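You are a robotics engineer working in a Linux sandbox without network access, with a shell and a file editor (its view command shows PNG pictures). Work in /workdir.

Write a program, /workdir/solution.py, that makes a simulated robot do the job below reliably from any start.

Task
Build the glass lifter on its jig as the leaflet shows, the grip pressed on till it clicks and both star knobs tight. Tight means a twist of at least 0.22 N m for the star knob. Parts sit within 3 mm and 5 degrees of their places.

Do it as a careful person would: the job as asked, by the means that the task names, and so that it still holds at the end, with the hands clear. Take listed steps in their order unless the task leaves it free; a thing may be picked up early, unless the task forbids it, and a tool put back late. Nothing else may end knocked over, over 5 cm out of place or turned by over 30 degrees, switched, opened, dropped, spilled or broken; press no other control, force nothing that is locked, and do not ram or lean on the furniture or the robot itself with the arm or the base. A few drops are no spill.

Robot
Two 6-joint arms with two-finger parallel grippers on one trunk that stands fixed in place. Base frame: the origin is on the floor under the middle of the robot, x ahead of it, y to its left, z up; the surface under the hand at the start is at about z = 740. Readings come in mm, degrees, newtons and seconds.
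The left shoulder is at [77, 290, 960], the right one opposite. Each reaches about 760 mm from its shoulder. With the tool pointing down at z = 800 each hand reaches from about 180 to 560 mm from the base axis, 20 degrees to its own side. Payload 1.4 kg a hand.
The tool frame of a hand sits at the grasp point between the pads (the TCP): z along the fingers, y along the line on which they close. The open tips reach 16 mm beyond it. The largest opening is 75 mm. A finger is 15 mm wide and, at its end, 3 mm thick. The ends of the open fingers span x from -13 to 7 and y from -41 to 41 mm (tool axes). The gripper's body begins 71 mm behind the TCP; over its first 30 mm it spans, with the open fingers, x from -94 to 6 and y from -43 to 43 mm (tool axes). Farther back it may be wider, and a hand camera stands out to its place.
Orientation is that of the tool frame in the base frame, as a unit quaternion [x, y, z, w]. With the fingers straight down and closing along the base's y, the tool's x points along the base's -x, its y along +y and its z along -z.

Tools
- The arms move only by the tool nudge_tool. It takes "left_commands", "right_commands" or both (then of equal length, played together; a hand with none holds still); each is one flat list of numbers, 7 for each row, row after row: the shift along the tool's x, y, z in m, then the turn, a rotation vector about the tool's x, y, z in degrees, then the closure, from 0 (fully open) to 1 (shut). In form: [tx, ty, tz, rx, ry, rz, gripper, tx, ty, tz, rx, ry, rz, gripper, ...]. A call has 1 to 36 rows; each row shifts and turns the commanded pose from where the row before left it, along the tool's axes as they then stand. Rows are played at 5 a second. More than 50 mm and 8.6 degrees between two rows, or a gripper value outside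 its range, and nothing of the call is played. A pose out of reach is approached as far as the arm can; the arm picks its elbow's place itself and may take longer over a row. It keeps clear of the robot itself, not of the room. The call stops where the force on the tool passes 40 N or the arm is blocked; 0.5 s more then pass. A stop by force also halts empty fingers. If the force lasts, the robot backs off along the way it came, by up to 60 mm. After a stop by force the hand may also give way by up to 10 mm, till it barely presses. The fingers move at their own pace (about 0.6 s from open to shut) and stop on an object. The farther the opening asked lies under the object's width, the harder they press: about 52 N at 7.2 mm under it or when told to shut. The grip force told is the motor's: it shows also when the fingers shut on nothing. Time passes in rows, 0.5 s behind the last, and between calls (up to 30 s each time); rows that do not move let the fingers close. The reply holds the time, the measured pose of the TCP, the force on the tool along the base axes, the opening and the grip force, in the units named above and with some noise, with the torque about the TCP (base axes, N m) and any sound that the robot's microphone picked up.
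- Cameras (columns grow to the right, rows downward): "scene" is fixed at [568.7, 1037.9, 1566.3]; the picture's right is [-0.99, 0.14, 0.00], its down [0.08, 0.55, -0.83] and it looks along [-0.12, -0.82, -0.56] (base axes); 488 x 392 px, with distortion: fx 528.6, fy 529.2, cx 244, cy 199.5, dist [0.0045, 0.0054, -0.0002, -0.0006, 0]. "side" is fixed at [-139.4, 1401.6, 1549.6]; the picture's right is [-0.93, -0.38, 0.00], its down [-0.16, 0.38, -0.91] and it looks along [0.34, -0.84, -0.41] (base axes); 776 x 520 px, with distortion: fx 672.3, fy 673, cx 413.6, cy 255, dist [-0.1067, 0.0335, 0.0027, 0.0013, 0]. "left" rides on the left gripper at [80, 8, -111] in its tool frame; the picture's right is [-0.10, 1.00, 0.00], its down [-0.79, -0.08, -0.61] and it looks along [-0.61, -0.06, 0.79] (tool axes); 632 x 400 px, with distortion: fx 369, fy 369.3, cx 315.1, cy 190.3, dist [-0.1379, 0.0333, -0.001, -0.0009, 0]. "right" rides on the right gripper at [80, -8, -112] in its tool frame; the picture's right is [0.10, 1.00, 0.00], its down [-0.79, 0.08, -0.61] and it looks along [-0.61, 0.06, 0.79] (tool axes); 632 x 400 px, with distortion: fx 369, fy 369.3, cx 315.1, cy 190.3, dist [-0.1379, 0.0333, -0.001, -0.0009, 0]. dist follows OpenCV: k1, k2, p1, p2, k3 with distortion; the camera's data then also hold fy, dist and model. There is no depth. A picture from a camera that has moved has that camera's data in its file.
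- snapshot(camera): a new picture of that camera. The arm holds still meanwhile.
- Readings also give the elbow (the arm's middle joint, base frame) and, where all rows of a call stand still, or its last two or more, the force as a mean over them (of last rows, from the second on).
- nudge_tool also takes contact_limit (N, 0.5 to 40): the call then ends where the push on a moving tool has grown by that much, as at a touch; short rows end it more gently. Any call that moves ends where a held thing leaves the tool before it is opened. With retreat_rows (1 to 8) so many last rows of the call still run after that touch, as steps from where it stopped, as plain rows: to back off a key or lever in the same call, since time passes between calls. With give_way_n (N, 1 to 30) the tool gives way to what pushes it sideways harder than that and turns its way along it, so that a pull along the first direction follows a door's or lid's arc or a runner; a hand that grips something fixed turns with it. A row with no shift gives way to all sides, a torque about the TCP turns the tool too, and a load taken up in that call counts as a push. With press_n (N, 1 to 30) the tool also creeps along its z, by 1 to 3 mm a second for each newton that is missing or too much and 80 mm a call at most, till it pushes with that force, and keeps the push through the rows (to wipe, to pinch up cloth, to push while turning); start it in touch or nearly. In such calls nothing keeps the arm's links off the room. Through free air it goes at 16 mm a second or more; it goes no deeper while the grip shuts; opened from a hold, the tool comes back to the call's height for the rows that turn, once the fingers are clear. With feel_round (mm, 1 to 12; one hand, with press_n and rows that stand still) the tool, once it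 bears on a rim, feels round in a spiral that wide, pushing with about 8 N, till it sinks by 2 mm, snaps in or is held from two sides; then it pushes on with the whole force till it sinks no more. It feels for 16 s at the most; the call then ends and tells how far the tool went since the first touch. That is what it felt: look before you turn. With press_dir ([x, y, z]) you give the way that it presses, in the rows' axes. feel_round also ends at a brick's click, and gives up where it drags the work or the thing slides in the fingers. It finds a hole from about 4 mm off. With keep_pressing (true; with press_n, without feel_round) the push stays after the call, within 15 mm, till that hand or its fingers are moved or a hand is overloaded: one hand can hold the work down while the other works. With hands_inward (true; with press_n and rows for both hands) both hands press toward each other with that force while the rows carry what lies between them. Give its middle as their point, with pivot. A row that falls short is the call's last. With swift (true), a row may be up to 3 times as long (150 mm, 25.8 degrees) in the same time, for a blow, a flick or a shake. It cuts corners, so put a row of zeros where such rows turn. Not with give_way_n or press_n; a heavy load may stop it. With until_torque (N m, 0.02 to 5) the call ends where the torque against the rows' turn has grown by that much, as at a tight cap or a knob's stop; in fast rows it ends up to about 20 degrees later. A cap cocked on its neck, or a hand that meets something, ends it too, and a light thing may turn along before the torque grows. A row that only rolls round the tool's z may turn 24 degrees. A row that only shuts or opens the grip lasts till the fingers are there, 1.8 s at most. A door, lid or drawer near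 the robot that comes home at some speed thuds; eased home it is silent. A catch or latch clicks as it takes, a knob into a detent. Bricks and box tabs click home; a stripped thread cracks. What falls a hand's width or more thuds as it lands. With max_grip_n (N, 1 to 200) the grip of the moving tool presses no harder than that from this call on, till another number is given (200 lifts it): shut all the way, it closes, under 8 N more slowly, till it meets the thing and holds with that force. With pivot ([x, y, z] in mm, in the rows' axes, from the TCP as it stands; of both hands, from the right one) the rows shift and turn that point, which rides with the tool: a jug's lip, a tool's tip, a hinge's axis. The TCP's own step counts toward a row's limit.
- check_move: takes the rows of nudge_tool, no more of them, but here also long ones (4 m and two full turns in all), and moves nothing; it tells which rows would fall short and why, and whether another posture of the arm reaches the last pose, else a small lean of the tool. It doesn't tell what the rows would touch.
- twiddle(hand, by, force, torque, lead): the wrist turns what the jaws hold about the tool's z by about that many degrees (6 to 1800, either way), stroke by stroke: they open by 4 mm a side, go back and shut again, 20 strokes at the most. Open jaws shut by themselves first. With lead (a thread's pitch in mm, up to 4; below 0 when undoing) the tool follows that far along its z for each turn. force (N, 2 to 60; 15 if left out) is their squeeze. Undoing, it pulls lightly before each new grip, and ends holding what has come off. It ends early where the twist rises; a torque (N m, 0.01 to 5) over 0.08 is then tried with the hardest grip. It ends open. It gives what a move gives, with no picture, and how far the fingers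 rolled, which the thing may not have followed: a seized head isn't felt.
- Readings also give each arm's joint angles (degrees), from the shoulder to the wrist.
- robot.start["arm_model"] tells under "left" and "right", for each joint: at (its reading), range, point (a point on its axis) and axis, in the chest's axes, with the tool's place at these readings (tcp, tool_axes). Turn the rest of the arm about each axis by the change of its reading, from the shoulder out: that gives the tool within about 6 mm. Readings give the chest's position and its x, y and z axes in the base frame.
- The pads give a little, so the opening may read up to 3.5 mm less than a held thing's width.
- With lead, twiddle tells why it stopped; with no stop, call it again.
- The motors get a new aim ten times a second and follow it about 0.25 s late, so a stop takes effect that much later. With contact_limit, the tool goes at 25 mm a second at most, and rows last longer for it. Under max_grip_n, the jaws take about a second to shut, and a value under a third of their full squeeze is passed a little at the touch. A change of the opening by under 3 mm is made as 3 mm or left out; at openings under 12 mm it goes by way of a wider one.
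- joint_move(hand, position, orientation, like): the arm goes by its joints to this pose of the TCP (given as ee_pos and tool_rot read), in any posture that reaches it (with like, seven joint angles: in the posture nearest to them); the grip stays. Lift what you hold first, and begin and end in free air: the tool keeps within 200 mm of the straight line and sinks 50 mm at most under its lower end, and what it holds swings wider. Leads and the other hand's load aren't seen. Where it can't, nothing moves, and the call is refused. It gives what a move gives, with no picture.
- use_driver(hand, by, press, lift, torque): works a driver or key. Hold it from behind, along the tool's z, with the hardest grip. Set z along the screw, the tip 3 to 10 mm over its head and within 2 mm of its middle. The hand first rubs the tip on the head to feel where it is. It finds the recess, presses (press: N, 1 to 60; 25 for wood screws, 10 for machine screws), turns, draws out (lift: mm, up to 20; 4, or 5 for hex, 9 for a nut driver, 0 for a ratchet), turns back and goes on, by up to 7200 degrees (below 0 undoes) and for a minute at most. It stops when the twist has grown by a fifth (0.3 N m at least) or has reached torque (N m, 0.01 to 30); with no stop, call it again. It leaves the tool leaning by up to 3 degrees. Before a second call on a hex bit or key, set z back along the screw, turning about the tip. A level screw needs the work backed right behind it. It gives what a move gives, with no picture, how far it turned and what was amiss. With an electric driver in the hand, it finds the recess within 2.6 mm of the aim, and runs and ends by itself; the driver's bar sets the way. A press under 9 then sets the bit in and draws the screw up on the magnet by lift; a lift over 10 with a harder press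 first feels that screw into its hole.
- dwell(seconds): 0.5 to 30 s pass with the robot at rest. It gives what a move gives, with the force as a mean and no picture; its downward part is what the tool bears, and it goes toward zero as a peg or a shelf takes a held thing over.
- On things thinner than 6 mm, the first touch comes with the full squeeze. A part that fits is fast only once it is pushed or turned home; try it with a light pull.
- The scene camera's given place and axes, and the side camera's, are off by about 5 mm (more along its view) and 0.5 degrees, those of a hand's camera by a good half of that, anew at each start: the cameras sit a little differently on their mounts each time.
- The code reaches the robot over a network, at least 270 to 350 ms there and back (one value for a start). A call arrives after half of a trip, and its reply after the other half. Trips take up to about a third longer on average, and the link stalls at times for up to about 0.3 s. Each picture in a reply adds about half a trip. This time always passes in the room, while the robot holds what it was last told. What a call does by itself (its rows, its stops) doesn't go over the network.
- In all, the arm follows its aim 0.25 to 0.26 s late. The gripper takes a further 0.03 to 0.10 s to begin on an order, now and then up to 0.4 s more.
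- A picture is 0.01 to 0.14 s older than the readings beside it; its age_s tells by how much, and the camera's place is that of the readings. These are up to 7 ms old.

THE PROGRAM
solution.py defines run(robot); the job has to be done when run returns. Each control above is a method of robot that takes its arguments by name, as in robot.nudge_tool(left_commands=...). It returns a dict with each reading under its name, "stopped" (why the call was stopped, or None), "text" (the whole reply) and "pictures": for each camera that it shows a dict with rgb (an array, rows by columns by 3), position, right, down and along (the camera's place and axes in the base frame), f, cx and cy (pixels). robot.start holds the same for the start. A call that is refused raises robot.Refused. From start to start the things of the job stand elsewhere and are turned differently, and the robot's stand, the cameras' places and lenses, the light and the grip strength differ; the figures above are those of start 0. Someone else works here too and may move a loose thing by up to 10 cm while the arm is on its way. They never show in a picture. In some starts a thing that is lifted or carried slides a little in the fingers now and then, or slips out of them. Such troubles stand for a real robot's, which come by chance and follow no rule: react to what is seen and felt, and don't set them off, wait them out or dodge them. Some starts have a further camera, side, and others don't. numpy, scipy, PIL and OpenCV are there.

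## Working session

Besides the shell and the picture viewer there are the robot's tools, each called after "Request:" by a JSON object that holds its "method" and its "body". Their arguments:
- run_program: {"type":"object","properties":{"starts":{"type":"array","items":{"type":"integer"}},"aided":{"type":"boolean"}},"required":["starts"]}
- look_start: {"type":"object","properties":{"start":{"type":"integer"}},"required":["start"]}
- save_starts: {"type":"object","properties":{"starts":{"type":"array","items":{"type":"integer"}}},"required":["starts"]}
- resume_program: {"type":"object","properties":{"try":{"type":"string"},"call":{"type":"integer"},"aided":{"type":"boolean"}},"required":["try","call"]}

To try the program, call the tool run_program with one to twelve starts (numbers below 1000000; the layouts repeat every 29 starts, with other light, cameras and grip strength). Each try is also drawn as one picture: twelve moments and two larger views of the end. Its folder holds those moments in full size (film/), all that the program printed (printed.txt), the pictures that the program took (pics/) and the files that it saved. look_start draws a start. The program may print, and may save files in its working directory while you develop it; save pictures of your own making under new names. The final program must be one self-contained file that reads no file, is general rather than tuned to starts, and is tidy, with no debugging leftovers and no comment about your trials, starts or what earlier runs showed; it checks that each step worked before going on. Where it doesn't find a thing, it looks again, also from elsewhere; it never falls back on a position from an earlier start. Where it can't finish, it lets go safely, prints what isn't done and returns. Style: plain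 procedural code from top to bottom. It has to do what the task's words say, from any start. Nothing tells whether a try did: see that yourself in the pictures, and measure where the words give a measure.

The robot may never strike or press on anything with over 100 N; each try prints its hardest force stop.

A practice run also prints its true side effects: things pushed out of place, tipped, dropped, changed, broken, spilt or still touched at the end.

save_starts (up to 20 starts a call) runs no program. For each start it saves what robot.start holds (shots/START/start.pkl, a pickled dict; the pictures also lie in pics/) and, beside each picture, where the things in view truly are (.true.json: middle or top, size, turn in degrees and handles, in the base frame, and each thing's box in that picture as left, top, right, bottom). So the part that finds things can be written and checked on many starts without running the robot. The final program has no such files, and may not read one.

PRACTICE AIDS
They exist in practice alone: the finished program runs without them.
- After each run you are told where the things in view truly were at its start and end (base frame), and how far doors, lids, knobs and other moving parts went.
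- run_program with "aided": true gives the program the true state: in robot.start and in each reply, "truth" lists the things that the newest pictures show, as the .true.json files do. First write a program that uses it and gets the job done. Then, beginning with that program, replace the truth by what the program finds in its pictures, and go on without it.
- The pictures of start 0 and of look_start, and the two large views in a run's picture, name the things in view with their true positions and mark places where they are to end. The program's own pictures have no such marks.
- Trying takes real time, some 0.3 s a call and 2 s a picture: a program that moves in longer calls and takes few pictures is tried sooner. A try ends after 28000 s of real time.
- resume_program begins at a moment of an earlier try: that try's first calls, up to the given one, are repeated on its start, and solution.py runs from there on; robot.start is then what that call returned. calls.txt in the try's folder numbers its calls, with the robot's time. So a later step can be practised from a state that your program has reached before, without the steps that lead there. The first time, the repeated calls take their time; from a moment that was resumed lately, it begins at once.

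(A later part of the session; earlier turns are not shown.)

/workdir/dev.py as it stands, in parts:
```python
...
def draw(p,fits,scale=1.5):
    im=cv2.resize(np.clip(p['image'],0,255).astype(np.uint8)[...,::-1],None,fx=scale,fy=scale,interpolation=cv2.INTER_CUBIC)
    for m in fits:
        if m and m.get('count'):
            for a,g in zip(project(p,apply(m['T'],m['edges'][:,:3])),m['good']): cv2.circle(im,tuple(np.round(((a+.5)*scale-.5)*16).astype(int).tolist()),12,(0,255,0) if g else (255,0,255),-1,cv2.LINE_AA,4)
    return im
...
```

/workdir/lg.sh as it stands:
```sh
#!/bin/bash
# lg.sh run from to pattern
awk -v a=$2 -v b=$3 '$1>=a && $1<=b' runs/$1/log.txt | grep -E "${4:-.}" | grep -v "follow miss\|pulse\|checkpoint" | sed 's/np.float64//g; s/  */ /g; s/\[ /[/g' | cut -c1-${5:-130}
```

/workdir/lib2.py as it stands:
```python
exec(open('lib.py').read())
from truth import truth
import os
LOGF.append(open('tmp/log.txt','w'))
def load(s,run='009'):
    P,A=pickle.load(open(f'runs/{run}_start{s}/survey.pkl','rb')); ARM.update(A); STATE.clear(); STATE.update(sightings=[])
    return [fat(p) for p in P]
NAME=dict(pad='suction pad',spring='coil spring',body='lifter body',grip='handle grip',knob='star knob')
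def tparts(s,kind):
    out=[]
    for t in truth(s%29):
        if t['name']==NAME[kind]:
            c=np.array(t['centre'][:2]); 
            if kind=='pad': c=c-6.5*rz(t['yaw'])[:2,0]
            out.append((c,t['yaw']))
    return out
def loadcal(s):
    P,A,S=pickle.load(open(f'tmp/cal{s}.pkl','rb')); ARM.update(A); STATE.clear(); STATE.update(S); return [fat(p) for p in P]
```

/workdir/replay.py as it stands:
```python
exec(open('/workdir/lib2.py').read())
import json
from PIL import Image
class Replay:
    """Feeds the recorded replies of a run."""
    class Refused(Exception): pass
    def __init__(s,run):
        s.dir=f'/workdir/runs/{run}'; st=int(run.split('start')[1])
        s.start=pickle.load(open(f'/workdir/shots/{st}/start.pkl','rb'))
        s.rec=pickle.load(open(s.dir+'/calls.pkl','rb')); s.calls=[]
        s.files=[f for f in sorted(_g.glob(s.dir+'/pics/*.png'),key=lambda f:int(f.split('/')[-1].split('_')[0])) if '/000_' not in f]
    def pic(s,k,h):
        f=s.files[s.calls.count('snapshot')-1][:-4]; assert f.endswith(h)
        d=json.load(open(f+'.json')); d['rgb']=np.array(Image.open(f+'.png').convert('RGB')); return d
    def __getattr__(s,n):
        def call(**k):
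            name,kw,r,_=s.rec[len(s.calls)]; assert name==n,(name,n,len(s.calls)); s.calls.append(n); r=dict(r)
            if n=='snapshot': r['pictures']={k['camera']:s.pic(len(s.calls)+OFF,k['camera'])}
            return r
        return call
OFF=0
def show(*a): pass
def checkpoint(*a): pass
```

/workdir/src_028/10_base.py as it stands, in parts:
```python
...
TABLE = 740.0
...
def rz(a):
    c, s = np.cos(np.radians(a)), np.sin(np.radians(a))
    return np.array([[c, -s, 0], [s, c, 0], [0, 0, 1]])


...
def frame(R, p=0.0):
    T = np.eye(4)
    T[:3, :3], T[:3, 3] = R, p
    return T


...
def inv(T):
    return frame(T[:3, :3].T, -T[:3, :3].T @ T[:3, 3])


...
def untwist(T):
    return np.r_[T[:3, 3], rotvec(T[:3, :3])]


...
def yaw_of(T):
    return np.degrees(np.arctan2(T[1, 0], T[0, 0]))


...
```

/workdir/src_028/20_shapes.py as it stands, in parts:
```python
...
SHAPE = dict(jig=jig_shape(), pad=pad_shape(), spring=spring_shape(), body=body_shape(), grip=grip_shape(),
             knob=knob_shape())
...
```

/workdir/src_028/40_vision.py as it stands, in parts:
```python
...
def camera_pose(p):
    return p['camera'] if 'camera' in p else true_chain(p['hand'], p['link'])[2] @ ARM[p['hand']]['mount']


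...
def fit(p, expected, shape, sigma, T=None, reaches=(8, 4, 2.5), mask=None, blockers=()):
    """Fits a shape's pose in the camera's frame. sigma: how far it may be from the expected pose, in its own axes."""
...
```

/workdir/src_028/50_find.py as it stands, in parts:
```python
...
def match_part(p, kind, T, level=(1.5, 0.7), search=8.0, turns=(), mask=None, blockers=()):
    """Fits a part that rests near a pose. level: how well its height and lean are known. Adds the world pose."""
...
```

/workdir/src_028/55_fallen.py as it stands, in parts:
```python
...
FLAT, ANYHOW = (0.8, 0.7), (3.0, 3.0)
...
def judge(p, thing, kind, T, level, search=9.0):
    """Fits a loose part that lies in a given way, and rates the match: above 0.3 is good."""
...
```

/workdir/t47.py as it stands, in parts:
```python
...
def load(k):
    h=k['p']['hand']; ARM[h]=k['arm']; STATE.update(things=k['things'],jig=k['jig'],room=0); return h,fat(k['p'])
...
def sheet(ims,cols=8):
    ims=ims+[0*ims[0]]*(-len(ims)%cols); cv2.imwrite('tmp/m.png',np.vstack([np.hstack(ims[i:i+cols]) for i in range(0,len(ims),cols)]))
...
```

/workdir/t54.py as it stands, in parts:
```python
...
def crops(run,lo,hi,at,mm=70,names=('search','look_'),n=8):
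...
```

View /workdir/tmp/m.png

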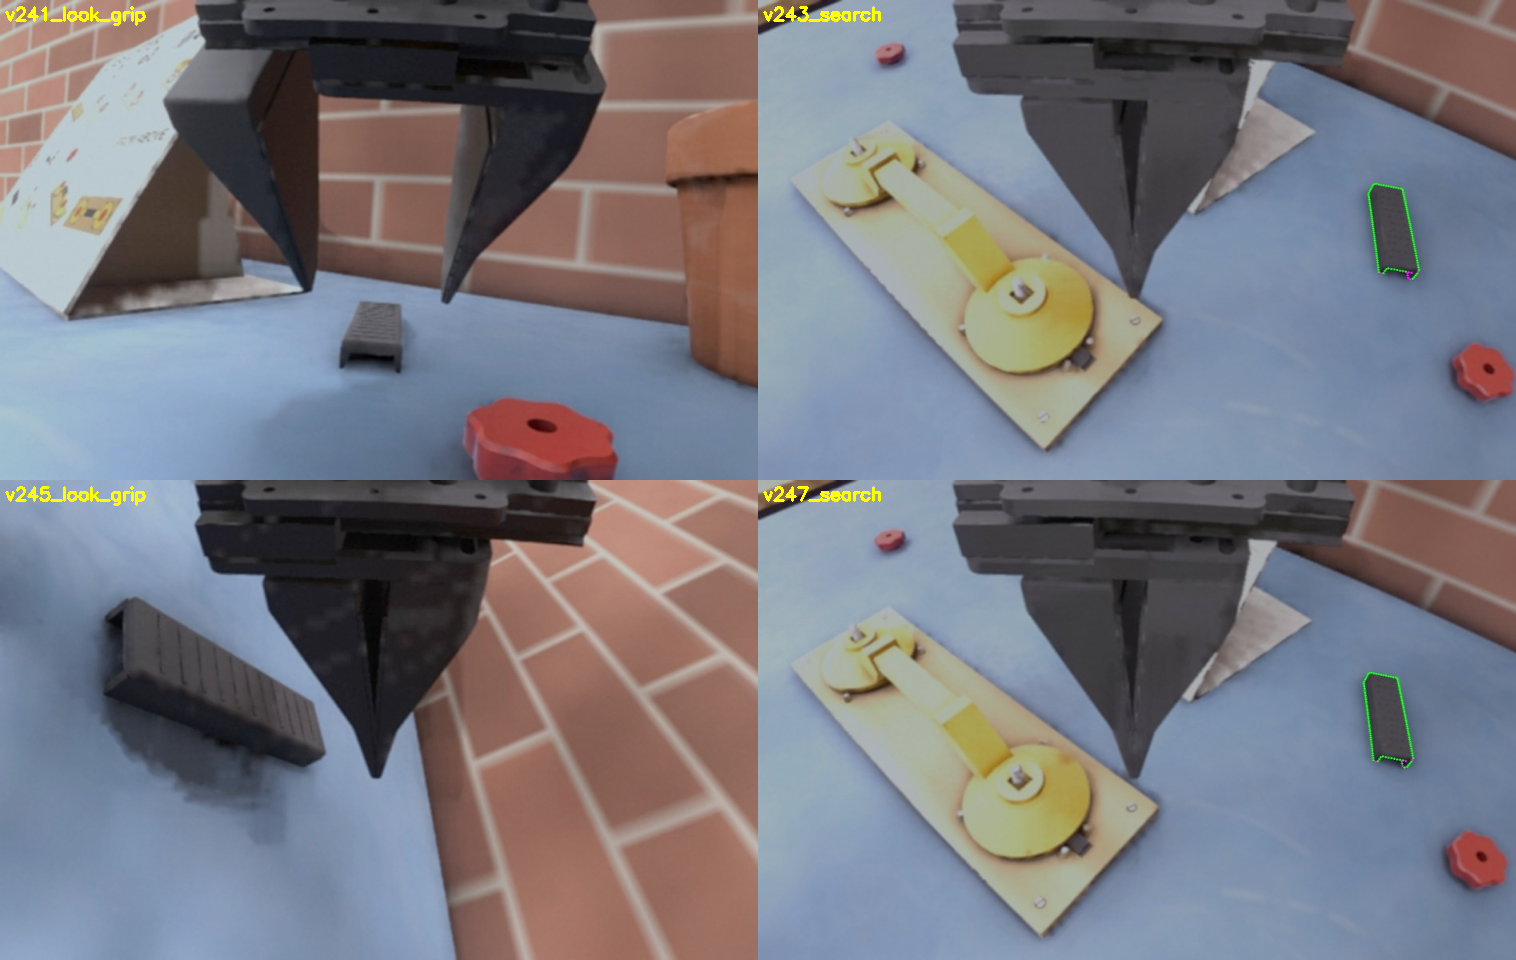

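```bash
cd /workdir; cat t47.py | head -50; cat src/50_find.py | sed -n 1,120p
```

```text
exec(open('replay.py').read())
import glob,sys,time
def load(k):
    h=k['p']['hand']; ARM[h]=k['arm']; STATE.update(things=k['things'],jig=k['jig'],room=0); return h,fat(k['p'])
def case(run,kind,lo,hi,idx=None,names=('search','look_')):
    K=pickle.load(open(f'runs/{run}/kept.pkl','rb')); out=[]
    for k in K:
        if lo<=k['call']<=hi and k['name'].startswith(names):
            h,p=load(k); c=[t for t in k['things'] if t['kind']==kind and 'mounted' not in t]; th=c[idx or 0]
            t0=time.time(); m=spot(p,th,None,0)
            print(run,k['call'],k['name'],m and (m['kind'],m['pose'][:3,3].round(),round(lean_of(m['pose'])),round(yaw_of(m['pose'])),round(m['score'],2),round(float(m['colour']),2),round(m['merit'],2)),round(time.time()-t0,1))
            if m:
                u=project(p,m['T'][:3,3]); im=draw(p,[m],2); r=int(np.clip(2*369/m['T'][2,3]*(170 if kind=='body' else 65 if kind in('grip','pad') else 35),40,400))
                im=cv2.getRectSubPix(im,(2*r,2*r),tuple(2*u)); im=cv2.rotate(cv2.resize(im,(190,190)),cv2.ROTATE_180)
                cv2.putText(im,f"{k['call']} {m['kind']}",(2,14),0,.45,(0,255,255),1); out.append(im)
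    return out
def sheet(ims,cols=8):
    ims=ims+[0*ims[0]]*(-len(ims)%cols); cv2.imwrite('tmp/m.png',np.vstack([np.hstack(ims[i:i+cols]) for i in range(0,len(ims),cols)]))
if __name__=='__main__':
    ims=case('026_start58','spring',166,170)+case('026_start69','grip',176,206)+case('023_start59','knob',495,535)+case('023_start36','grip',273,281)+case('023_start45','pad',272,290)
    sheet(ims)
# ------------------------------------------------------------------ finding the parts

CELL = 2.0
CORNER = np.array([130.0, -780.0])
GRID = CORNER + CELL * np.stack(np.meshgrid(np.arange(390), np.arange(690), indexing='ij'), -1)
HUES = dict(table=(0, 0), grey=(0.37, 0.16), wood=(0.92, 0.54), yellow=(1.44, 1.05), red=(1.68, 0.33))
# colour, height of the face that shows it, width of the clear margin around the part, turns to try
LOOKS = dict(jig=('warm', 0, 20, range(0, 180, 6)), body=('warm', 15, 14, range(0, 180, 6)),
             pad=('grey', 5, 12, [0]), spring=('grey', 7, 10, [0]), grip=('dark', 8, 10, range(0, 180, 10)),
             knob=('red', 14, 10, [0]))
TURNS = {'pad': np.arange(0, 360, 4), 'knob': np.arange(-24, 25, 4), 'knob flipped': np.arange(-24, 25, 4)}
COUNT = dict(pad=2, spring=2, body=1, grip=1, knob=2)


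def colours(p):
    """How much each pixel looks like each material, from 0 to 1."""
    if 'colours' not in p:
        light = np.log((cv2.GaussianBlur(p['image'], (0, 0), 0.9) + 6) / TABLE_COLOUR).astype(np.float32)
        u, v = light[..., 0] - light[..., 2], light[..., 1] - light[..., 2]
        nearest = np.argmin([(u - a) ** 2 + 2 * (v - b) ** 2 for a, b in HUES.values()], 0)
        maps = {name: (nearest == k).astype(np.float32) for k, name in enumerate(HUES)}
        maps['grey'] = np.clip((u - 0.08) / 0.16, 0, 1) * (nearest < 2)
        maps['dark'] = maps['grey'] * np.clip(1 - 3 * light.mean(2), 0, 1)
        maps['warm'] = maps['wood'] + maps['yellow']
        maps['white'] = ((nearest == 1) & (light.mean(2) > 0)).astype(np.float32)
        p['colours'] = maps
    return p['colours']


def from_above(p, places, height, images, mask=None, farthest=620.0):
    """Lays images onto level places at a height. Gives them, and which places the picture shows."""
    X = apply(inv(camera_pose(p)), np.dstack([places, np.full(places.shape[:2], height)]))
    u = project(p, X)
    seen = in_view(p, X, u, p['mask'] if mask is None else mask) & (np.linalg.norm(X, axis=2) < farthest)
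    return [sample(image, u) for image in images], seen.astype(np.float32)


def footprint(kind, T, size, corner):
    """The cells that a part covers."""
    cells = np.zeros(size, np.uint8)
    for corners in SHAPE[kind]['corners']:
        hull = cv2.convexHull(((apply(T, corners)[:, 1::-1] - corner[::-1]) / CELL * 16).round().astype(np.int32))
        cv2.fillConvexPoly(cells, hull, 1, shift=4)
    return cells


def grown(cells, mm):
    n = 2 * int(round(mm / CELL)) + 1
    return cv2.dilate(cells, cv2.getStructuringElement(cv2.MORPH_ELLIPSE, (n, n)))


def ground_and(p, colour):
    """How much each pixel looks like a colour, and like the ground; once the jig is known, its wood is ground."""
    maps = colours(p)
    if 'room' not in STATE:
        return maps[colour], maps['table']
    wood = maps['wood'] * cover(p, inv(camera_pose(p)) @ STATE['jig'], SHAPE['jig']['corners'], 2)
    return maps[colour] - wood * (colour == 'warm'), maps['table'] + wood


def candidates(p, kind, floor, near=None, radius=0.0, most=4, least=0.4):
    """Places where the colours suggest a part, best first."""
    colour, height, margin, turns = LOOKS[kind]
    half = int((max(np.linalg.norm(c[:, :2], axis=1).max() for c in SHAPE[kind]['corners']) + margin + 6) / CELL)
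    stride = 3 if half > 60 else 1
    half -= half % stride
    places = GRID[::stride, ::stride]
    if near is not None:
        span = np.arange(-(radius + half * CELL), radius + half * CELL, stride * CELL)
        places = near[:2] + np.dstack(np.meshgrid(span, span, indexing='ij'))
    (own, table), seen = from_above(p, places, floor + height, ground_and(p, colour))
    matches = []
    for turn in turns:
        inside = footprint(kind, frame(rz(turn)), (2 * half + 1,) * 2, -half * CELL * np.ones(2))
        around = grown(inside, margin + 4) - grown(inside, 4)
        terms = (2 * own - 1, inside[::stride, ::stride]), (0.5 * table - 1.5 * own, around[::stride, ::stride])
        matches.append(sum(cv2.filter2D(a * seen, -1, k / np.float32(k.sum()), borderType=0) for a, k in terms))
    best, match, found = np.argmax(matches, 0), np.max(matches, 0), []
    if near is not None:
        match[np.linalg.norm(places - near[:2], axis=2) > radius] = 0
    while len(found) < most and match.max() > least:
        cell = np.unravel_index(match.argmax(), match.shape)
        found.append((frame(rz(turns[best[cell]]), [*places[cell], floor]), match[cell]))
        match[np.linalg.norm(places - places[cell], axis=2) < CELL * half] = 0
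    return found


def match_part(p, kind, T, level=(1.5, 0.7), search=8.0, turns=(), mask=None, blockers=()):
    """Fits a part that rests near a pose. level: how well its height and lean are known. Adds the world pose."""
    camera, shape = camera_pose(p), SHAPE[kind]
    expected = inv(camera) @ T
    sigma = [2 * search, 2 * search, level[0], level[1], level[1], 0.01 if kind == 'spring' else 15]
    radius = np.clip(search * p['f'] / max(expected[2, 3], 80), 4, 60)
    swings = (-5, -2.5, 0, 2.5, 5) if family(kind) in ('body', 'grip') and search > 5 else (0,)
    start = max((slide(p, expected @ frame(rz(a)), shape, radius, max(1.0, radius / 12), mask, blockers)
                 for a in swings), key=lambda tried: tried[1])[0]
    ray = start[:3, 3]
    start[:3, 3] = ray * (expected[:3, 2] @ expected[:3, 3]) / (expected[:3, 2] @ ray)
    m = fit(p, expected, shape, sigma, start, (9, 5, 3) if kind in ('jig', 'body') else (5, 3), mask, blockers)
    if len(turns):
        start = spin(p, m['T'], shape, turns, mask, blockers)
        m = fit(p, start, shape, sigma, None, (3,), mask, blockers)
    m = fit(p, frame(expected[:3, :3] @ rz(yaw_of(inv(expected) @ m['T'])), expected[:3, 3]), shape, sigma, m['T'],
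            (2.5,), mask, blockers)
    return dict(m, kind=kind, pose=camera @ m['T'])


def find(p, kind):
    """The upright parts of a kind that a picture shows on the table."""
    return [dict(match_part(p, kind, T, turns=TURNS.get(kind, ())), colour=colour) for T, colour in candidates(p, kind, TABLE)]


def find_jig(pictures):
    """Finds the jig in the pictures and calibrates the arms on it. Gives whether both hands have seen it well."""
    STATE['sightings'], firsts = [], []
    for p in pictures:
        tries = [match_part(p, 'jig', T, (20, 4), 20) for rise in (0, 20, -20)
                 for T, _ in candidates(p, 'jig', JIG_TOP + rise, most=1)]
        m = max(tries, key=lambda tried: tried['score'], default=None)
        if m and m['share'] > 0.45 and m['score'] + m['share'] > 1.35 and record_sighting(p, m):
```

```bash
cd /workdir; cat src/40_vision.py
```

```text
# ------------------------------------------------------------------ fitting shapes to pictures

def project(p, X):
    """Pixels of points that are given in the camera's frame."""
    z = np.maximum(X[..., 2], 1e-3)
    x, y = X[..., 0] / z, X[..., 1] / z
    k1, k2, p1, p2, k3 = p['dist']
    r2 = np.minimum(x * x + y * y, 2.5)
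    k = 1 + r2 * (k1 + r2 * (k2 + r2 * k3))
    return np.stack([p['f'] * (x * k + 2 * p1 * x * y + p2 * (r2 + 2 * x * x)) + p['cx'],
                     p['fy'] * (y * k + p1 * (r2 + 2 * y * y) + 2 * p2 * x * y) + p['cy']], -1)


def sample(image, u):
    u = np.clip(u, -9, 9999).astype(np.float32)
    return cv2.remap(image, u[..., 0], u[..., 1], cv2.INTER_LINEAR, borderMode=cv2.BORDER_REPLICATE)


def camera_pose(p):
    return p['camera'] if 'camera' in p else true_chain(p['hand'], p['link'])[2] @ ARM[p['hand']]['mount']


def cover(p, T, pieces, grow):
    """The pixels that convex pieces hide; T is their pose in the camera's frame."""
    mask = np.zeros(p['image'].shape[:2], np.uint8)
    for corners in pieces:
        if len(corners) < 12:
            corners = np.vstack([corners, *[(corners + np.roll(corners, k, 0)) / 2 for k in range(1, 5)]])
        X = apply(T, corners)
        X = X[X[:, 2] > 10]
        if len(X) > 2 and (np.hypot(X[:, 0], X[:, 1]) / X[:, 2]).min() < 1.5:
            cv2.fillConvexPoly(mask, cv2.convexHull(np.clip(project(p, X), -3000, 3000).round().astype(np.int32)), 1)
    return cv2.dilate(mask, cv2.getStructuringElement(cv2.MORPH_ELLIPSE, (2 * grow + 1, 2 * grow + 1)))


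def mask_hand(p):
    p['mask'] = cover(p, inv(ARM[p['hand']]['mount']), hand_pieces(p['hand'], p['width']), 3)


def develop(h, raw):
    """Prepares a hand camera's picture: colours balanced on the blue table, the gripper masked."""
    arm = ARM[h]
    image = cv2.GaussianBlur(raw['rgb'].astype(np.float32), (0, 0), 0.6)
    p = {key: raw[key] for key in ('f', 'fy', 'cx', 'cy', 'dist')}
    p.update(hand=h, link=arm['link'], width=arm['width'], image=image)
    mask_hand(p)
    free = image[p['mask'] == 0] + 6
    blue = free[(free[:, 2] > 1.12 * free[:, 0]) & (free[:, 2] > free[:, 1]) & (free[:, 2] > 60)]
    if len(blue) > 4000 or (len(blue) > 200 and 'table' not in arm):
        arm['table'] = np.median(blue, 0)
    table = arm.get('table', TABLE_COLOUR)
    p['image'] = (image * TABLE_COLOUR / table).astype(np.float32)
    return p


def snapshot(h):
    return develop(h, STATE['robot'].snapshot(camera=h)['pictures'][h])


def in_view(p, X, u, mask):
    rows, columns = mask.shape
    ok = (X[..., 2] > 20) & (np.hypot(X[..., 0], X[..., 1]) < 1.35 * X[..., 2])
    ok &= (u[..., 0] > 3) & (u[..., 0] < columns - 4) & (u[..., 1] > 3) & (u[..., 1] < rows - 4)
    ok[ok] = mask[u[ok][:, 1].round().astype(int), u[ok][:, 0].round().astype(int)] == 0
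    return ok


def edges_in_picture(p, T, shape, mask, blockers=()):
    """The edges that show, their places in the camera's frame, their pixels and their outward normals."""
    E = outline(shape, inv(T)[:3, 3])
    X = apply(T, E[:, POINT])
    u = project(p, X)
    ok = in_view(p, X, u, mask)
    for pose, other in blockers:
        ok[ok] = ~crossings(other, apply(inv(pose), X[ok]), inv(pose)[:3, 3])[0]
    E, X, u = E[ok], X[ok], u[ok]
    along, out = (project(p, X + 0.05 * E[:, columns] @ T[:3, :3].T) - u for columns in (ALONG, OUT))
    n = unit(np.c_[along[:, 1], -along[:, 0]])
    return E, X, u, n * np.where((n * out).sum(1) < 0, -1, 1)[:, None], ok.mean() if len(ok) else 0.0


def warmth(colour):
    return (colour[..., 0] - colour[..., 2]) / (colour.mean(-1) + 10)


def contrast(kind, outer, inner, ground):
    """The step in colour across edges. A grey part is told from its ground by hue, so that shadows do not count."""
    step, kind = outer - inner, kind[:, None]
    grey, on_wood = kind == GREY, (warmth(ground) > 0.2) | (warmth(outer) > 0.28)
    strength = np.where(grey & on_wood, step @ GREY_ON_WOOD, (step * TINT[kind]).sum(2))
    unknown = (kind == ANY) | (grey & ~on_wood & (warmth(ground) > -0.13))
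    return np.where(unknown, np.sqrt((step ** 2).mean(2)), strength) * ~(grey & ~on_wood & (warmth(inner) > 0.28))


def response(p, u, n, kind, offsets):
    """Edge strength at half-pixel offsets along the normals."""
    s = np.r_[offsets[0] - np.arange(4, 0, -1) / 2, offsets, offsets[-1] + np.arange(1, 5) / 2]
    at, side = u[:, None] + s[None, :, None] * n[:, None], 1.2 * np.c_[-n[:, 1], n[:, 0]][:, None]
    profile = sum(sample(p['image'], at + k * side) for k in (-1, 0, 1)) / 3
    tinted = (profile * TINT[kind][:, None]).sum(2)
    line = 0.75 * (tinted[:, 8:] + tinted[:, :-8]) - 1.5 * tinted[:, 4:-4] - 0.45 * np.abs(tinted[:, 8:] - tinted[:, :-8])
    strength = contrast(kind, profile[:, 6:-2], profile[:, 2:-6], profile[:, -2:].mean(1, keepdims=True))
    strength = np.where((kind == LINE)[:, None], line, strength)
    return strength / (0.04 * profile.mean((1, 2)) + 4)[:, None]


def peaks(strength, offsets):
    """The three strongest edges along each normal: offsets and strengths."""
    middle = strength[:, 1:-1]
    tops = np.where((middle >= strength[:, :-2]) & (middle > strength[:, 2:]) & (middle > 0.45), middle, 0)
    k, i = np.argsort(-tops, 1)[:, :3], np.arange(len(strength))[:, None]
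    a, b, c = (strength[i, k + d] for d in range(3))
    return offsets[k + 1] + 0.5 * np.clip(0.5 * (a - c) / np.minimum(a - 2 * b + c, -1e-6), -1, 1), tops[i, k]


def fit(p, expected, shape, sigma, T=None, reaches=(8, 4, 2.5), mask=None, blockers=()):
    """Fits a shape's pose in the camera's frame. sigma: how far it may be from the expected pose, in its own axes."""
    mask = p['mask'] if mask is None else mask
    prior = np.diag(1 / np.square(np.array(sigma, float))) if np.ndim(sigma) == 1 else sigma
    T = expected if T is None else T
    for reach in reaches:
        E, X, u, n, share = edges_in_picture(p, T, shape, mask, blockers)
        if len(E) < 8:
            return dict(T=T, score=0.0, count=0, share=share)
        offsets = np.arange(-reach, reach + 0.1, 0.5)
        strength = response(p, u, n, E[:, KIND].astype(int), offsets)
        strength[sample(mask, u[:, None] + offsets[None, :, None] * n[:, None]) > 0] = 0
        found, power = peaks(strength, offsets)
        G = np.stack([((project(p, X + 0.01 * axis) - u) * n).sum(1) / 0.01 for axis in T[:3, :3].T], 1)
        J = np.c_[G, np.radians(np.cross(E[:, POINT], G))]
        worth = power / (power + 1.5) * np.sqrt(power / (power.max(1, keepdims=True) + 1e-9))
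        d, off_prior, i = np.zeros(6), untwist(inv(expected) @ T), np.arange(len(E))
        for soft in np.geomspace(0.6 * reach, max(0.5, 0.15 * reach), 6):
            w = worth / (1 + ((found - (J @ d)[:, None]) / soft) ** 2 / 2) ** 2
            k = w.argmax(1)
            weighted = J * (w[i, k] * E[:, WEIGHT] / (0.5 + 0.3 * soft) ** 2)[:, None]
            H, pull = weighted.T @ J, weighted.T @ found[i, k]
            d = np.linalg.solve(H + prior, pull - prior @ off_prior)
        T = T @ twist(d)
    good = (np.abs(found[i, k] - J @ d) < np.maximum(1.0, 0.5 * p['f'] / X[:, 2])) & (power[i, k] > 0.7)
    return dict(T=T, H=H, pull=pull - H @ d, edges=E, good=good, count=int(good.sum()), share=share,
                score=float(good @ E[:, WEIGHT] / E[:, WEIGHT].sum()))


def slide(p, T, shape, radius, step=2.0, mask=None, blockers=()):
    """The best shift of a shape across the picture, within a radius in pixels, and how well it matches there."""
    mask = p['mask'] if mask is None else mask
    E, X, u, n, _ = edges_in_picture(p, T, shape, 0 * mask, blockers)
    if len(E) < 8:
        return T, 0.0
    span = np.arange(-radius, radius + 0.1, step)
    shifts = np.stack(np.meshgrid(span, span), -1).reshape(-1, 2)
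    image = cv2.GaussianBlur(p['image'], (0, 0), 0.6 * step)
    at, across, kind = u[:, None] + shifts, n[:, None] * (0.5 + 0.6 * step), E[:, KIND].astype(int)
    A, B, C = (sample(image, at + k * across) for k in (1, -1, 0))
    a, b, c = ((v * TINT[kind][:, None]).sum(2) for v in (A, B, C))
    line = 2 * (a + b - 2 * c) - np.abs(a - b)
    strength = np.where((kind == LINE)[:, None], line, contrast(kind, A, B, A)).clip(0)
    match = E[:, WEIGHT] @ np.where(sample(mask, at) > 0, 0.1, strength / (strength + 20)) / E[:, WEIGHT].sum()
    best = shifts[match.argmax()] / p['f'] * X[:, 2].mean()
    return shift([*best, 0]) @ T, match.max()


def spin(p, T, shape, angles, mask=None, blockers=()):
    """The pose, among turns about the shape's own axis, whose edges show most strongly."""
    mask = p['mask'] if mask is None else mask
    poses, matches = [T @ frame(rz(a)) for a in angles], []
    for pose in poses:
        E, _, u, n, _ = edges_in_picture(p, pose, shape, mask, blockers)
        power = response(p, u, n, E[:, KIND].astype(int), np.arange(-1, 1.1, 0.5)).max(1).clip(0) if len(E) else 0
        matches.append((E[:, WEIGHT] * (power / (power + 2) - 0.3)).sum())
    return poses[int(np.argmax(matches))]


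# ------------------------------------------------------------------ calibration

TABLE_COLOUR = np.array([110.0, 130.0, 160.0])
ARM_MEAN = np.r_[0, -0.8, -0.5, np.zeros(9)]
ARM_SPREAD = np.array([1.5, 1.0, 1.2, 2.0, 2.0, 3.0, 2.0, 3.0, 1.0, 0.25, 0.3, 0.01])


def fit_mount(h, pictures):
    """Finds how a camera sits on its gripper, from the outline of the fingers."""
    arm = ARM[h]
    stated = inv(arm['stated mount'])
    prior = adjoint(stated).T @ np.diag(1 / np.square([3, 3, 3, 0.3, 0.3, 0.3])) @ adjoint(stated)
    views = [(p, finger_edges(h, p['width']), 0 * p['mask']) for p in pictures]
    starts = [fit(p, stated, shape, prior, slide(p, stated, shape, 26, 2, blank)[0], (12, 8, 5, 3), blank)
              for p, shape, blank in views]
    T = max(starts, key=lambda m: m['count'])['T']
    for reach in (5, 3, 2.5):
        fits = [fit(p, T, shape, [1e-3] * 6, None, (reach,), blank) for p, shape, blank in views]
        fits = [m for m in fits if m['count']]
        pull = sum(m['pull'] for m in fits) - prior @ untwist(inv(stated) @ T)
        T = T @ twist(np.linalg.solve(sum(m['H'] for m in fits) + prior, pull))
    arm['mount'] = inv(T)
    log(h, 'mount', untwist(stated @ arm['mount']), np.array([m['score'] for m in fits]))  #D
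    for p in pictures:
        mask_hand(p)


def calibrate():
    """Fits the errors of the arms' joints and bases, and the jig's place, to all sightings of the jig."""
    n = len(ARM_SPREAD)
    lift = np.zeros(2 * n + 3)
    lift[[8, n + 8]] = 4.0
    prior = np.linalg.inv(np.diag(np.r_[ARM_SPREAD, ARM_SPREAD, 100, 100, 30] ** 2) + np.outer(lift, lift))
    for _ in range(3):
        jig = STATE['jig']
        A, b = prior.copy(), -prior @ np.r_[ARM['left']['errors'] - ARM_MEAN, ARM['right']['errors'] - ARM_MEAN, 0, 0, 0]
        for h, link, seen, spread in STATE['sightings']:
            places, axes, T = true_chain(h, link)
            placed = T @ ARM[h]['mount'] @ seen
            half_turn = frame(rz(180 * (placed[:3, 0] @ jig[:3, 0] < 0)))
            placed = placed @ half_turn
            miss = np.r_[jig[:3, 3] - placed[:3, 3], rotvec(jig[:3, :3] @ placed[:3, :3].T)]
            joints, about_jig = levers(places, axes, jig[:3, 3]), shift(-jig[:3, 3])
            J, k = np.zeros((6, 2 * n + 3)), n * HANDS.index(h)
            J[:, k:k + n] = np.c_[joints, adjoint(about_jig @ shift(shoulder(h)))]
            J[[0, 1, 5], [-3, -2, -1]] = -1
            turn = adjoint(frame(jig[:3, :3]) @ half_turn)
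            W = np.linalg.inv(turn @ spread @ turn.T + 0.08 ** 2 * joints @ joints.T + np.diag([0.04] * 3 + [4e-4] * 3))
            W /= 1 + miss @ W @ miss / 30
            A += J.T @ W @ J
            b += J.T @ W @ miss
        d = np.linalg.solve(A, b)
        ARM['left']['errors'] = ARM['left']['errors'] + d[:n]
        ARM['right']['errors'] = ARM['right']['errors'] + d[n:2 * n]
        STATE['jig'] = frame(rz(yaw_of(jig) + d[-1]), jig[:3, 3] + [d[-3], d[-2], 0])


def record_sighting(p, m):
    """Keeps a good fit of the jig for the calibration."""
    if m['score'] > 0.7 and m['count'] > 80:
        STATE['sightings'].append((p['hand'], p['link'], m['T'], 4 * np.linalg.inv(m['H'] + 1e-4 * np.eye(6))))
        return True
    return False
```

```bash
cd /workdir; cat > t60.py <<'E'
exec(open('t47.py').read().split("if __name__")[0])
K=pickle.load(open('runs/028_start132/kept.pkl','rb')); ims=[]
for k in K:
    if k['call'] in (241,245,249) and k['name'].startswith('look'):
        h,p=load(k); th=[t for t in k['things'] if t['kind']=='grip'][0]
        T=th['pose']; T=frame(rz(yaw_of(T)),[*T[:2,3],TABLE])
        cam=camera_pose(p); print(k['call'],T[:3,3].round(),cam[:3,3].round(), k['arm']['q'].round())
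        m0=fit(p,inv(cam)@T,SHAPE['grip'],[1e-3]*6,None,(2.5,))
        m=judge(p,th,'grip',T,FLAT)
        res=[m0,m]
        for lv,se in (((3,1.5),9),((5,2),12),((8,3),15)):
            m=match_part(p,'grip',T,lv,se); print(lv,se,untwist(inv(T)@m['pose']).round(1),round(m['score'],2),m['count'])
        res.append(m)
        for m in res: ims.append(cv2.rotate(draw(p,[m],0.8),cv2.ROTATE_180))
sheet(ims,3)
E
rm -f tmp/m.png; python t60.py
```

```text
241 [ 751. -372.  740.] [ 537. -487.  814.] [-18.  63. -33. -74.  29.  30.]
(3, 1.5) 9 [ 5.7  5.4 -1.5  0.4  0.8  1.6] 0.56 30
(5, 2) 12 [31.6  2.5  2.2  0.1  0.4 -1.4] 0.25 9
(8, 3) 15 [23.1  3.   6.3  0.2  0.7 -1.8] 0.16 6
245 [ 753. -372.  740.] [ 700. -500.  831.] [ -9.  82. -52. -95.  18.  84.]
(3, 1.5) 9 [-1.1 -0.2 -1.6 -0.1 -0.3 -0.1] 0.48 55
(5, 2) 12 [-0.6 -0.3 -1.5  0.2  0.2  0.4] 0.49 57
(8, 3) 15 [-0.8 -0.4 -1.5  0.3  0.1  0.4] 0.49 57
249 [ 753. -371.  740.] [ 700. -499.  834.] [ -9.  82. -51. -96.  18.  84.]
(3, 1.5) 9 [ 1.2  1.3 -3.2 -0.1 -0.4 -0.3] 0.51 59
(5, 2) 12 [ 1.4  1.5 -3.3 -0.1 -0.5 -0.4] 0.51 59
(8, 3) 15 [-0.2  1.  -2.9 -0.6 -1.1 -1.1] 0.51 59
```

View /workdir/tmp/m.png

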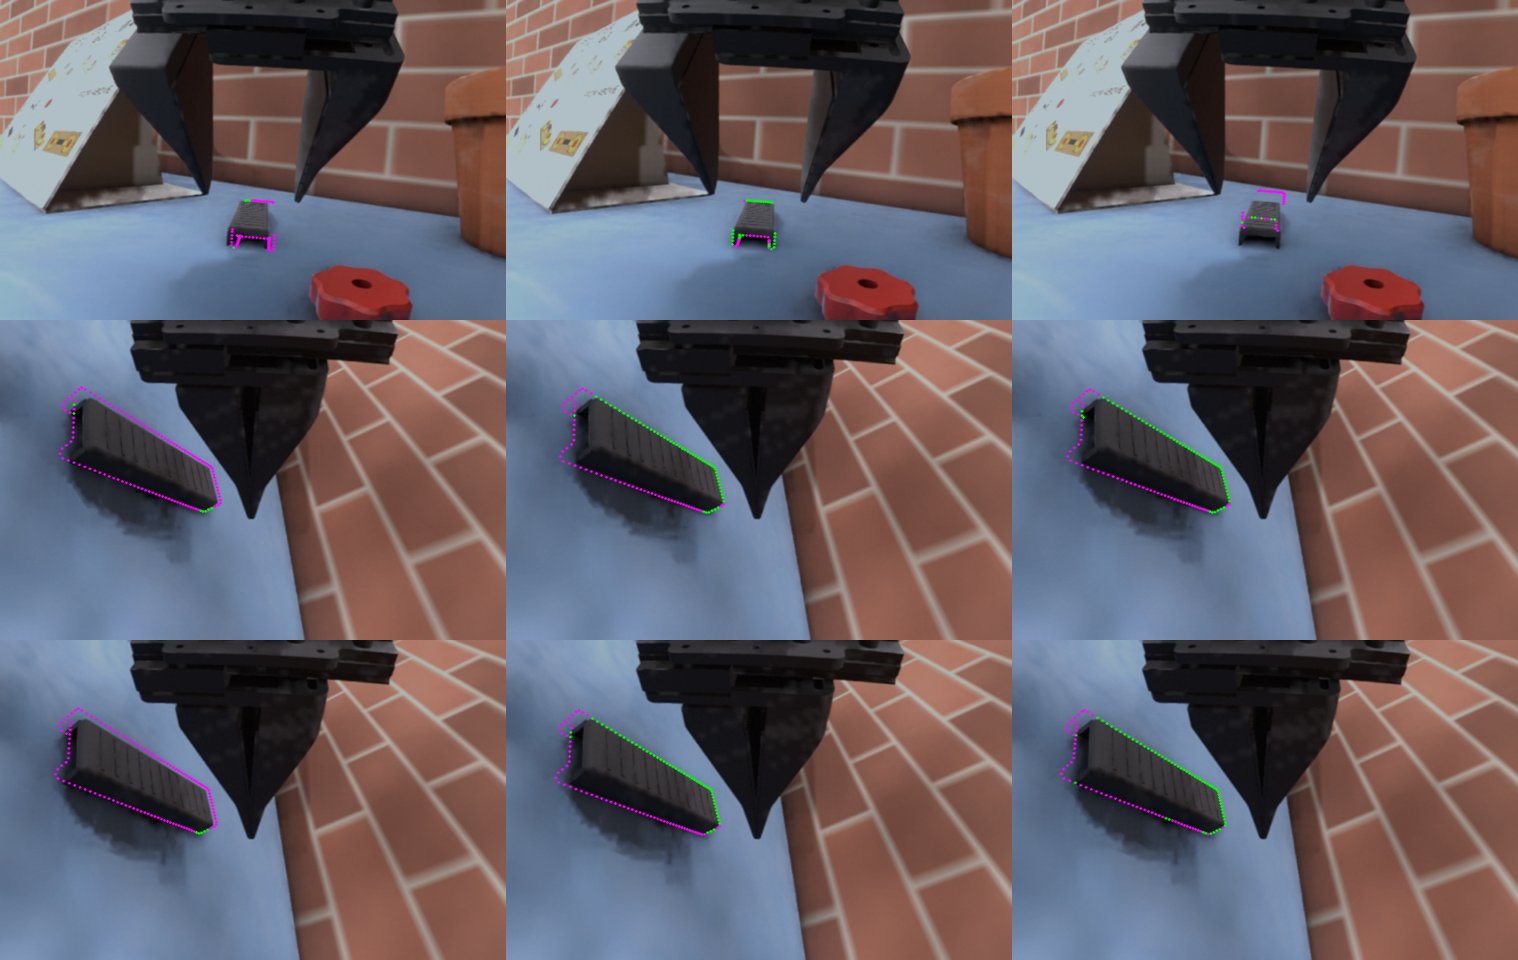

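```bash
cd /workdir; ./lg.sh 028_start119 0 9999 "set right|lay aside|closed|spotted|##|bulk|look spr|poor" 140 | sed -n 3,40p; ls runs/028_start119/ | grep -E "^v1[3-6]" | tr '\n' ' '
```

```text
 97 291.1 recheck poor spring 0.68 65 0.45
 97 291.1 right look spring [3.98 0.15 -0.21 -0.1 -0.36 0. ] 0.68 65
 99 295.6 recheck poor spring 0.76 71 0.63
 99 295.6 right look spring [5.46 0.18 -0.12 -0.02 -0.43 0. ] 0.76 71
106 311.1 right closed 24.2 error [-0.18 -1.07 -0.77 0.23 -0.22 0.03] after [-0.23 -0.99 -0.76 0.23 -0.22 0.02]
110 324.7 ## DROP spring 0.95 0 [-126. 8. 94.]
112 330.6 ## slipped spring 0.0 [397.12 -359.27 785.7 ] [500.99 -105.36 865.22]
127 383.9 bulk spring stray [425.85 -166.89 753.62] [8.5 11. 13.62] 12.47 0 9 ((0.07240594275630512), 'right')
127 383.9 ## found spring stray [425.85 -166.89 740. ] 0.0
127 383.9 set right spring stray 0.07 right 0.0
137 409.6 right closed 24.6 error [-0.05 -0.03 0.8 -0.04 -0.17 -0.05] after [-0.05 -0.03 0.8 -0.04 -0.17 -0.05]
138 412.5 right lay aside spring stray 0.18 [0.0, 0.0, 0.0]
145 428.0 recheck poor spring 0.23 24 0.0
155 464.5 bulk spring stray [443.6 -309.9 759.75] [8.5 9.75 12.25] 7.87 0 9 ((0.0009103928096501945), 'right')
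155 464.5 set right spring stray 0.0 right 0.0
163 484.8 right closed 23.8 error [-0.18 0.24 -0.33 0.22 0.12 -0.46] after [-0.2 0.06 -0.39 0.22 0.11 -0.44]
164 487.7 right lay aside spring stray 0.25 [0.0, 0.0, 0.0]
171 501.8 recheck poor spring 0.36 35 0.0
173 507.7 spotted spring tipped [439.63 -314.88 739.49] 0.02 0.78 0.64
181 533.1 bulk spring stray [437.47 -312.44 759.33] [8.5 9.75 10.18] 7.92 0 9 ((0.0012768633532521), 'right')
181 533.1 set right spring stray 0.0 right 0.0
188 552.0 right closed 24.2 error [0.52 0.31 -0.54 -0.06 0.03 -0.25] after [0.74 0.27 -0.56 -0.07 0.09 -0.25]
189 554.9 right lay aside spring stray 0.07 [0.0, 0.0, 0.0]
196 568.7 recheck poor spring 0.39 38 0.0
198 574.1 spotted spring tipped [444.67 -318.56 739.6 ] 0.04 0.78 0.66
206 599.4 bulk spring stray [442.91 -315.72 758.5 ] [8.5 9.75 11. ] 7.87 0 9 ((0.001785254571379325), 'right')
206 599.4 set right spring stray 0.0 right 0.0
212 616.5 right closed 24.2 error [0.14 -0.25 -0.47 -0.09 0.02 0.21] after [0.14 -0.25 -0.47 -0.09 0.02 0.21]
213 619.4 right lay aside spring stray 0.1 [0.0, 0.0, 0.0]
220 633.3 recheck poor spring 0.36 35 0.0
222 639.8 spotted spring tipped [443.49 -320.87 739.56] 0.05 0.71 0.51
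230 665.3 bulk spring stray [441.36 -317.62 759.75] [8.5 9.75 9.75] 7.34 0 9 ((0.002145853353144035), 'right')
230 665.3 set right spring stray 0.0 right 0.0
237 684.7 right closed 24.2 error [-0.18 0.11 -0.78 -0.08 0.25 -0.63] after [-0.24 0.1 -0.81 -0.08 0.24 -0.63]
238 687.6 right lay aside spring stray 0.26 [0.0, 0.0, 0.0]
245 701.5 recheck poor spring 0.42 41 0.0
247 707.6 spotted spring tipped [442.87 -321.48 739.47] 0.02 0.84 0.8
247 707.6 set right spring tipped 0.02 right 0.0
v131_jig.jpg v142_down.jpg v145_look_spring.jpg v147_search.jpg v149_examine.jpg v149_jig.jpg v151_examine.jpg v151_nojig.jpg v153_examine.jpg v153_nojig.jpg v155_examine.jpg v155_jig.jpg v157_jig.jpg v159_jig.jpg v168_down.jpg 
```

```bash
cd /workdir; ./lg.sh 028_start119 247 330 "set right|lay aside|closed|spotted|##|bulk|look spr|poor" 140 | sed -n 1,14p; cat t54.py | head -30; cat > t61.py <<'E'
exec(open('t54.py').read().split("if __name__")[0])
sheet(crops('028_start119',125,275,(440,-315,750),40,('down','look','search','examine'))[:32],8)
E
rm -f tmp/m.png; python t61.py
```

```text
247 707.6 spotted spring tipped [442.87 -321.48 739.47] 0.02 0.84 0.8
247 707.6 set right spring tipped 0.02 right 0.0
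249 711.9 recheck poor spring tipped 0.0 19 0.0
251 718.6 spotted spring tipped [442.55 -321.83 739.6 ] 0.02 0.78 0.64
271 792.3 bulk spring stray [441.19 -320.05 759.75] [8.5 8.5 9.75] 7.81 0 9 ((0.002640478609637538), 'right')
271 792.3 set right spring stray 0.0 right 0.0
277 809.1 right closed 23.8 error [0.23 -0.15 -0.84 -0.09 -0.09 0.21] after [0.27 -0.14 -0.76 -0.09 -0.08 0.21]
278 812.0 right lay aside spring stray 0.12 [0.0, 0.0, 0.0]
285 826.1 recheck poor spring 0.39 37 0.0
287 832.1 spotted spring tipped [441.47 -321.39 739.45] 0.01 0.83 0.74
287 832.1 set right spring tipped 0.01 right 0.0
289 836.5 recheck poor spring tipped 0.4 20 0.0
291 843.0 spotted spring tipped [441.54 -322.21 739.53] 0.17 0.73 0.56
299 868.9 bulk spring stray [439.52 -318.87 759.75] [8.5 9.75 9.75] 7.59 0 9 ((0.002407868799583004), 'right')
exec(open('t47.py').read().split("if __name__")[0])
def crops(run,lo,hi,at,mm=70,names=('search','look_'),n=8):
    out=[]
    for k in pickle.load(open(f'runs/{run}/kept.pkl','rb')):
        if lo<=k['call']<=hi and k['name'].startswith(names) and len(out)<n:
            h,p=load(k); X=apply(inv(camera_pose(p)),np.array([at],float)); u=project(p,X)
            if in_view(p,X,u,p['mask'])[0]:
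                r=int(mm*369/X[0,2]); im=cv2.getRectSubPix(np.clip(p['image']*1.15,0,255).astype(np.uint8)[...,::-1].copy(),(2*r,2*r),tuple(u[0]))
                im=cv2.rotate(cv2.resize(im,(200,200),interpolation=cv2.INTER_CUBIC),cv2.ROTATE_180); cv2.putText(im,f"{k['call']} {h[0]}",(2,14),0,.45,(0,255,255),1); out.append(im)
    return out+[np.zeros((200,200,3),np.uint8)]*(n-len(out))
if __name__=='__main__':
    sheet(crops('027_start95',404,470,(446,119,755),50)+crops('027_start106',205,260,(590,-131,760),90)+crops('027_start106',260,290,(560,-120,770),110)+crops('027_start102',128,140,(507,-280,760),50),8)Traceback (most recent call last):
  File "/workdir/t61.py", line 1, in <module>
    exec(open('t54.py').read().split("if __name__")[0])
    ~~~~^^^^^^^^^^^^^^^^^^^^^^^^^^^^^^^^^^^^^^^^^^^^^^^
  File "<string>", line 1
    exec(open('t47.py').read().split("
                                     ^
SyntaxError: unterminated string literal (detected at line 1)
```

View /workdir/tmp/m.png

```text
The path /workdir/tmp/m.png does not exist. Please provide a valid path.
```

```bash
cd /workdir; sed -n '1,/^if __name__/p' t47.py | head -n -1 > tl.py; sed -n '2,/^if __name__/p' t54.py | head -n -1 >> tl.py; cat replay.py | head; cat > t61.py <<'E'
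exec(open('tl.py').read())
sheet(crops('028_start119',145,292,(442,-318,750),30,('look',),8)+crops('028_start119',145,292,(442,-318,750),30,('search','examine'),8),8)
E
rm -f tmp/m.png; python t61.py
```

```text
exec(open('/workdir/lib2.py').read())
import json
from PIL import Image
class Replay:
    """Feeds the recorded replies of a run."""
    class Refused(Exception): pass
    def __init__(s,run):
        s.dir=f'/workdir/runs/{run}'; st=int(run.split('start')[1])
        s.start=pickle.load(open(f'/workdir/shots/{st}/start.pkl','rb'))
        s.rec=pickle.load(open(s.dir+'/calls.pkl','rb')); s.calls=[]
```

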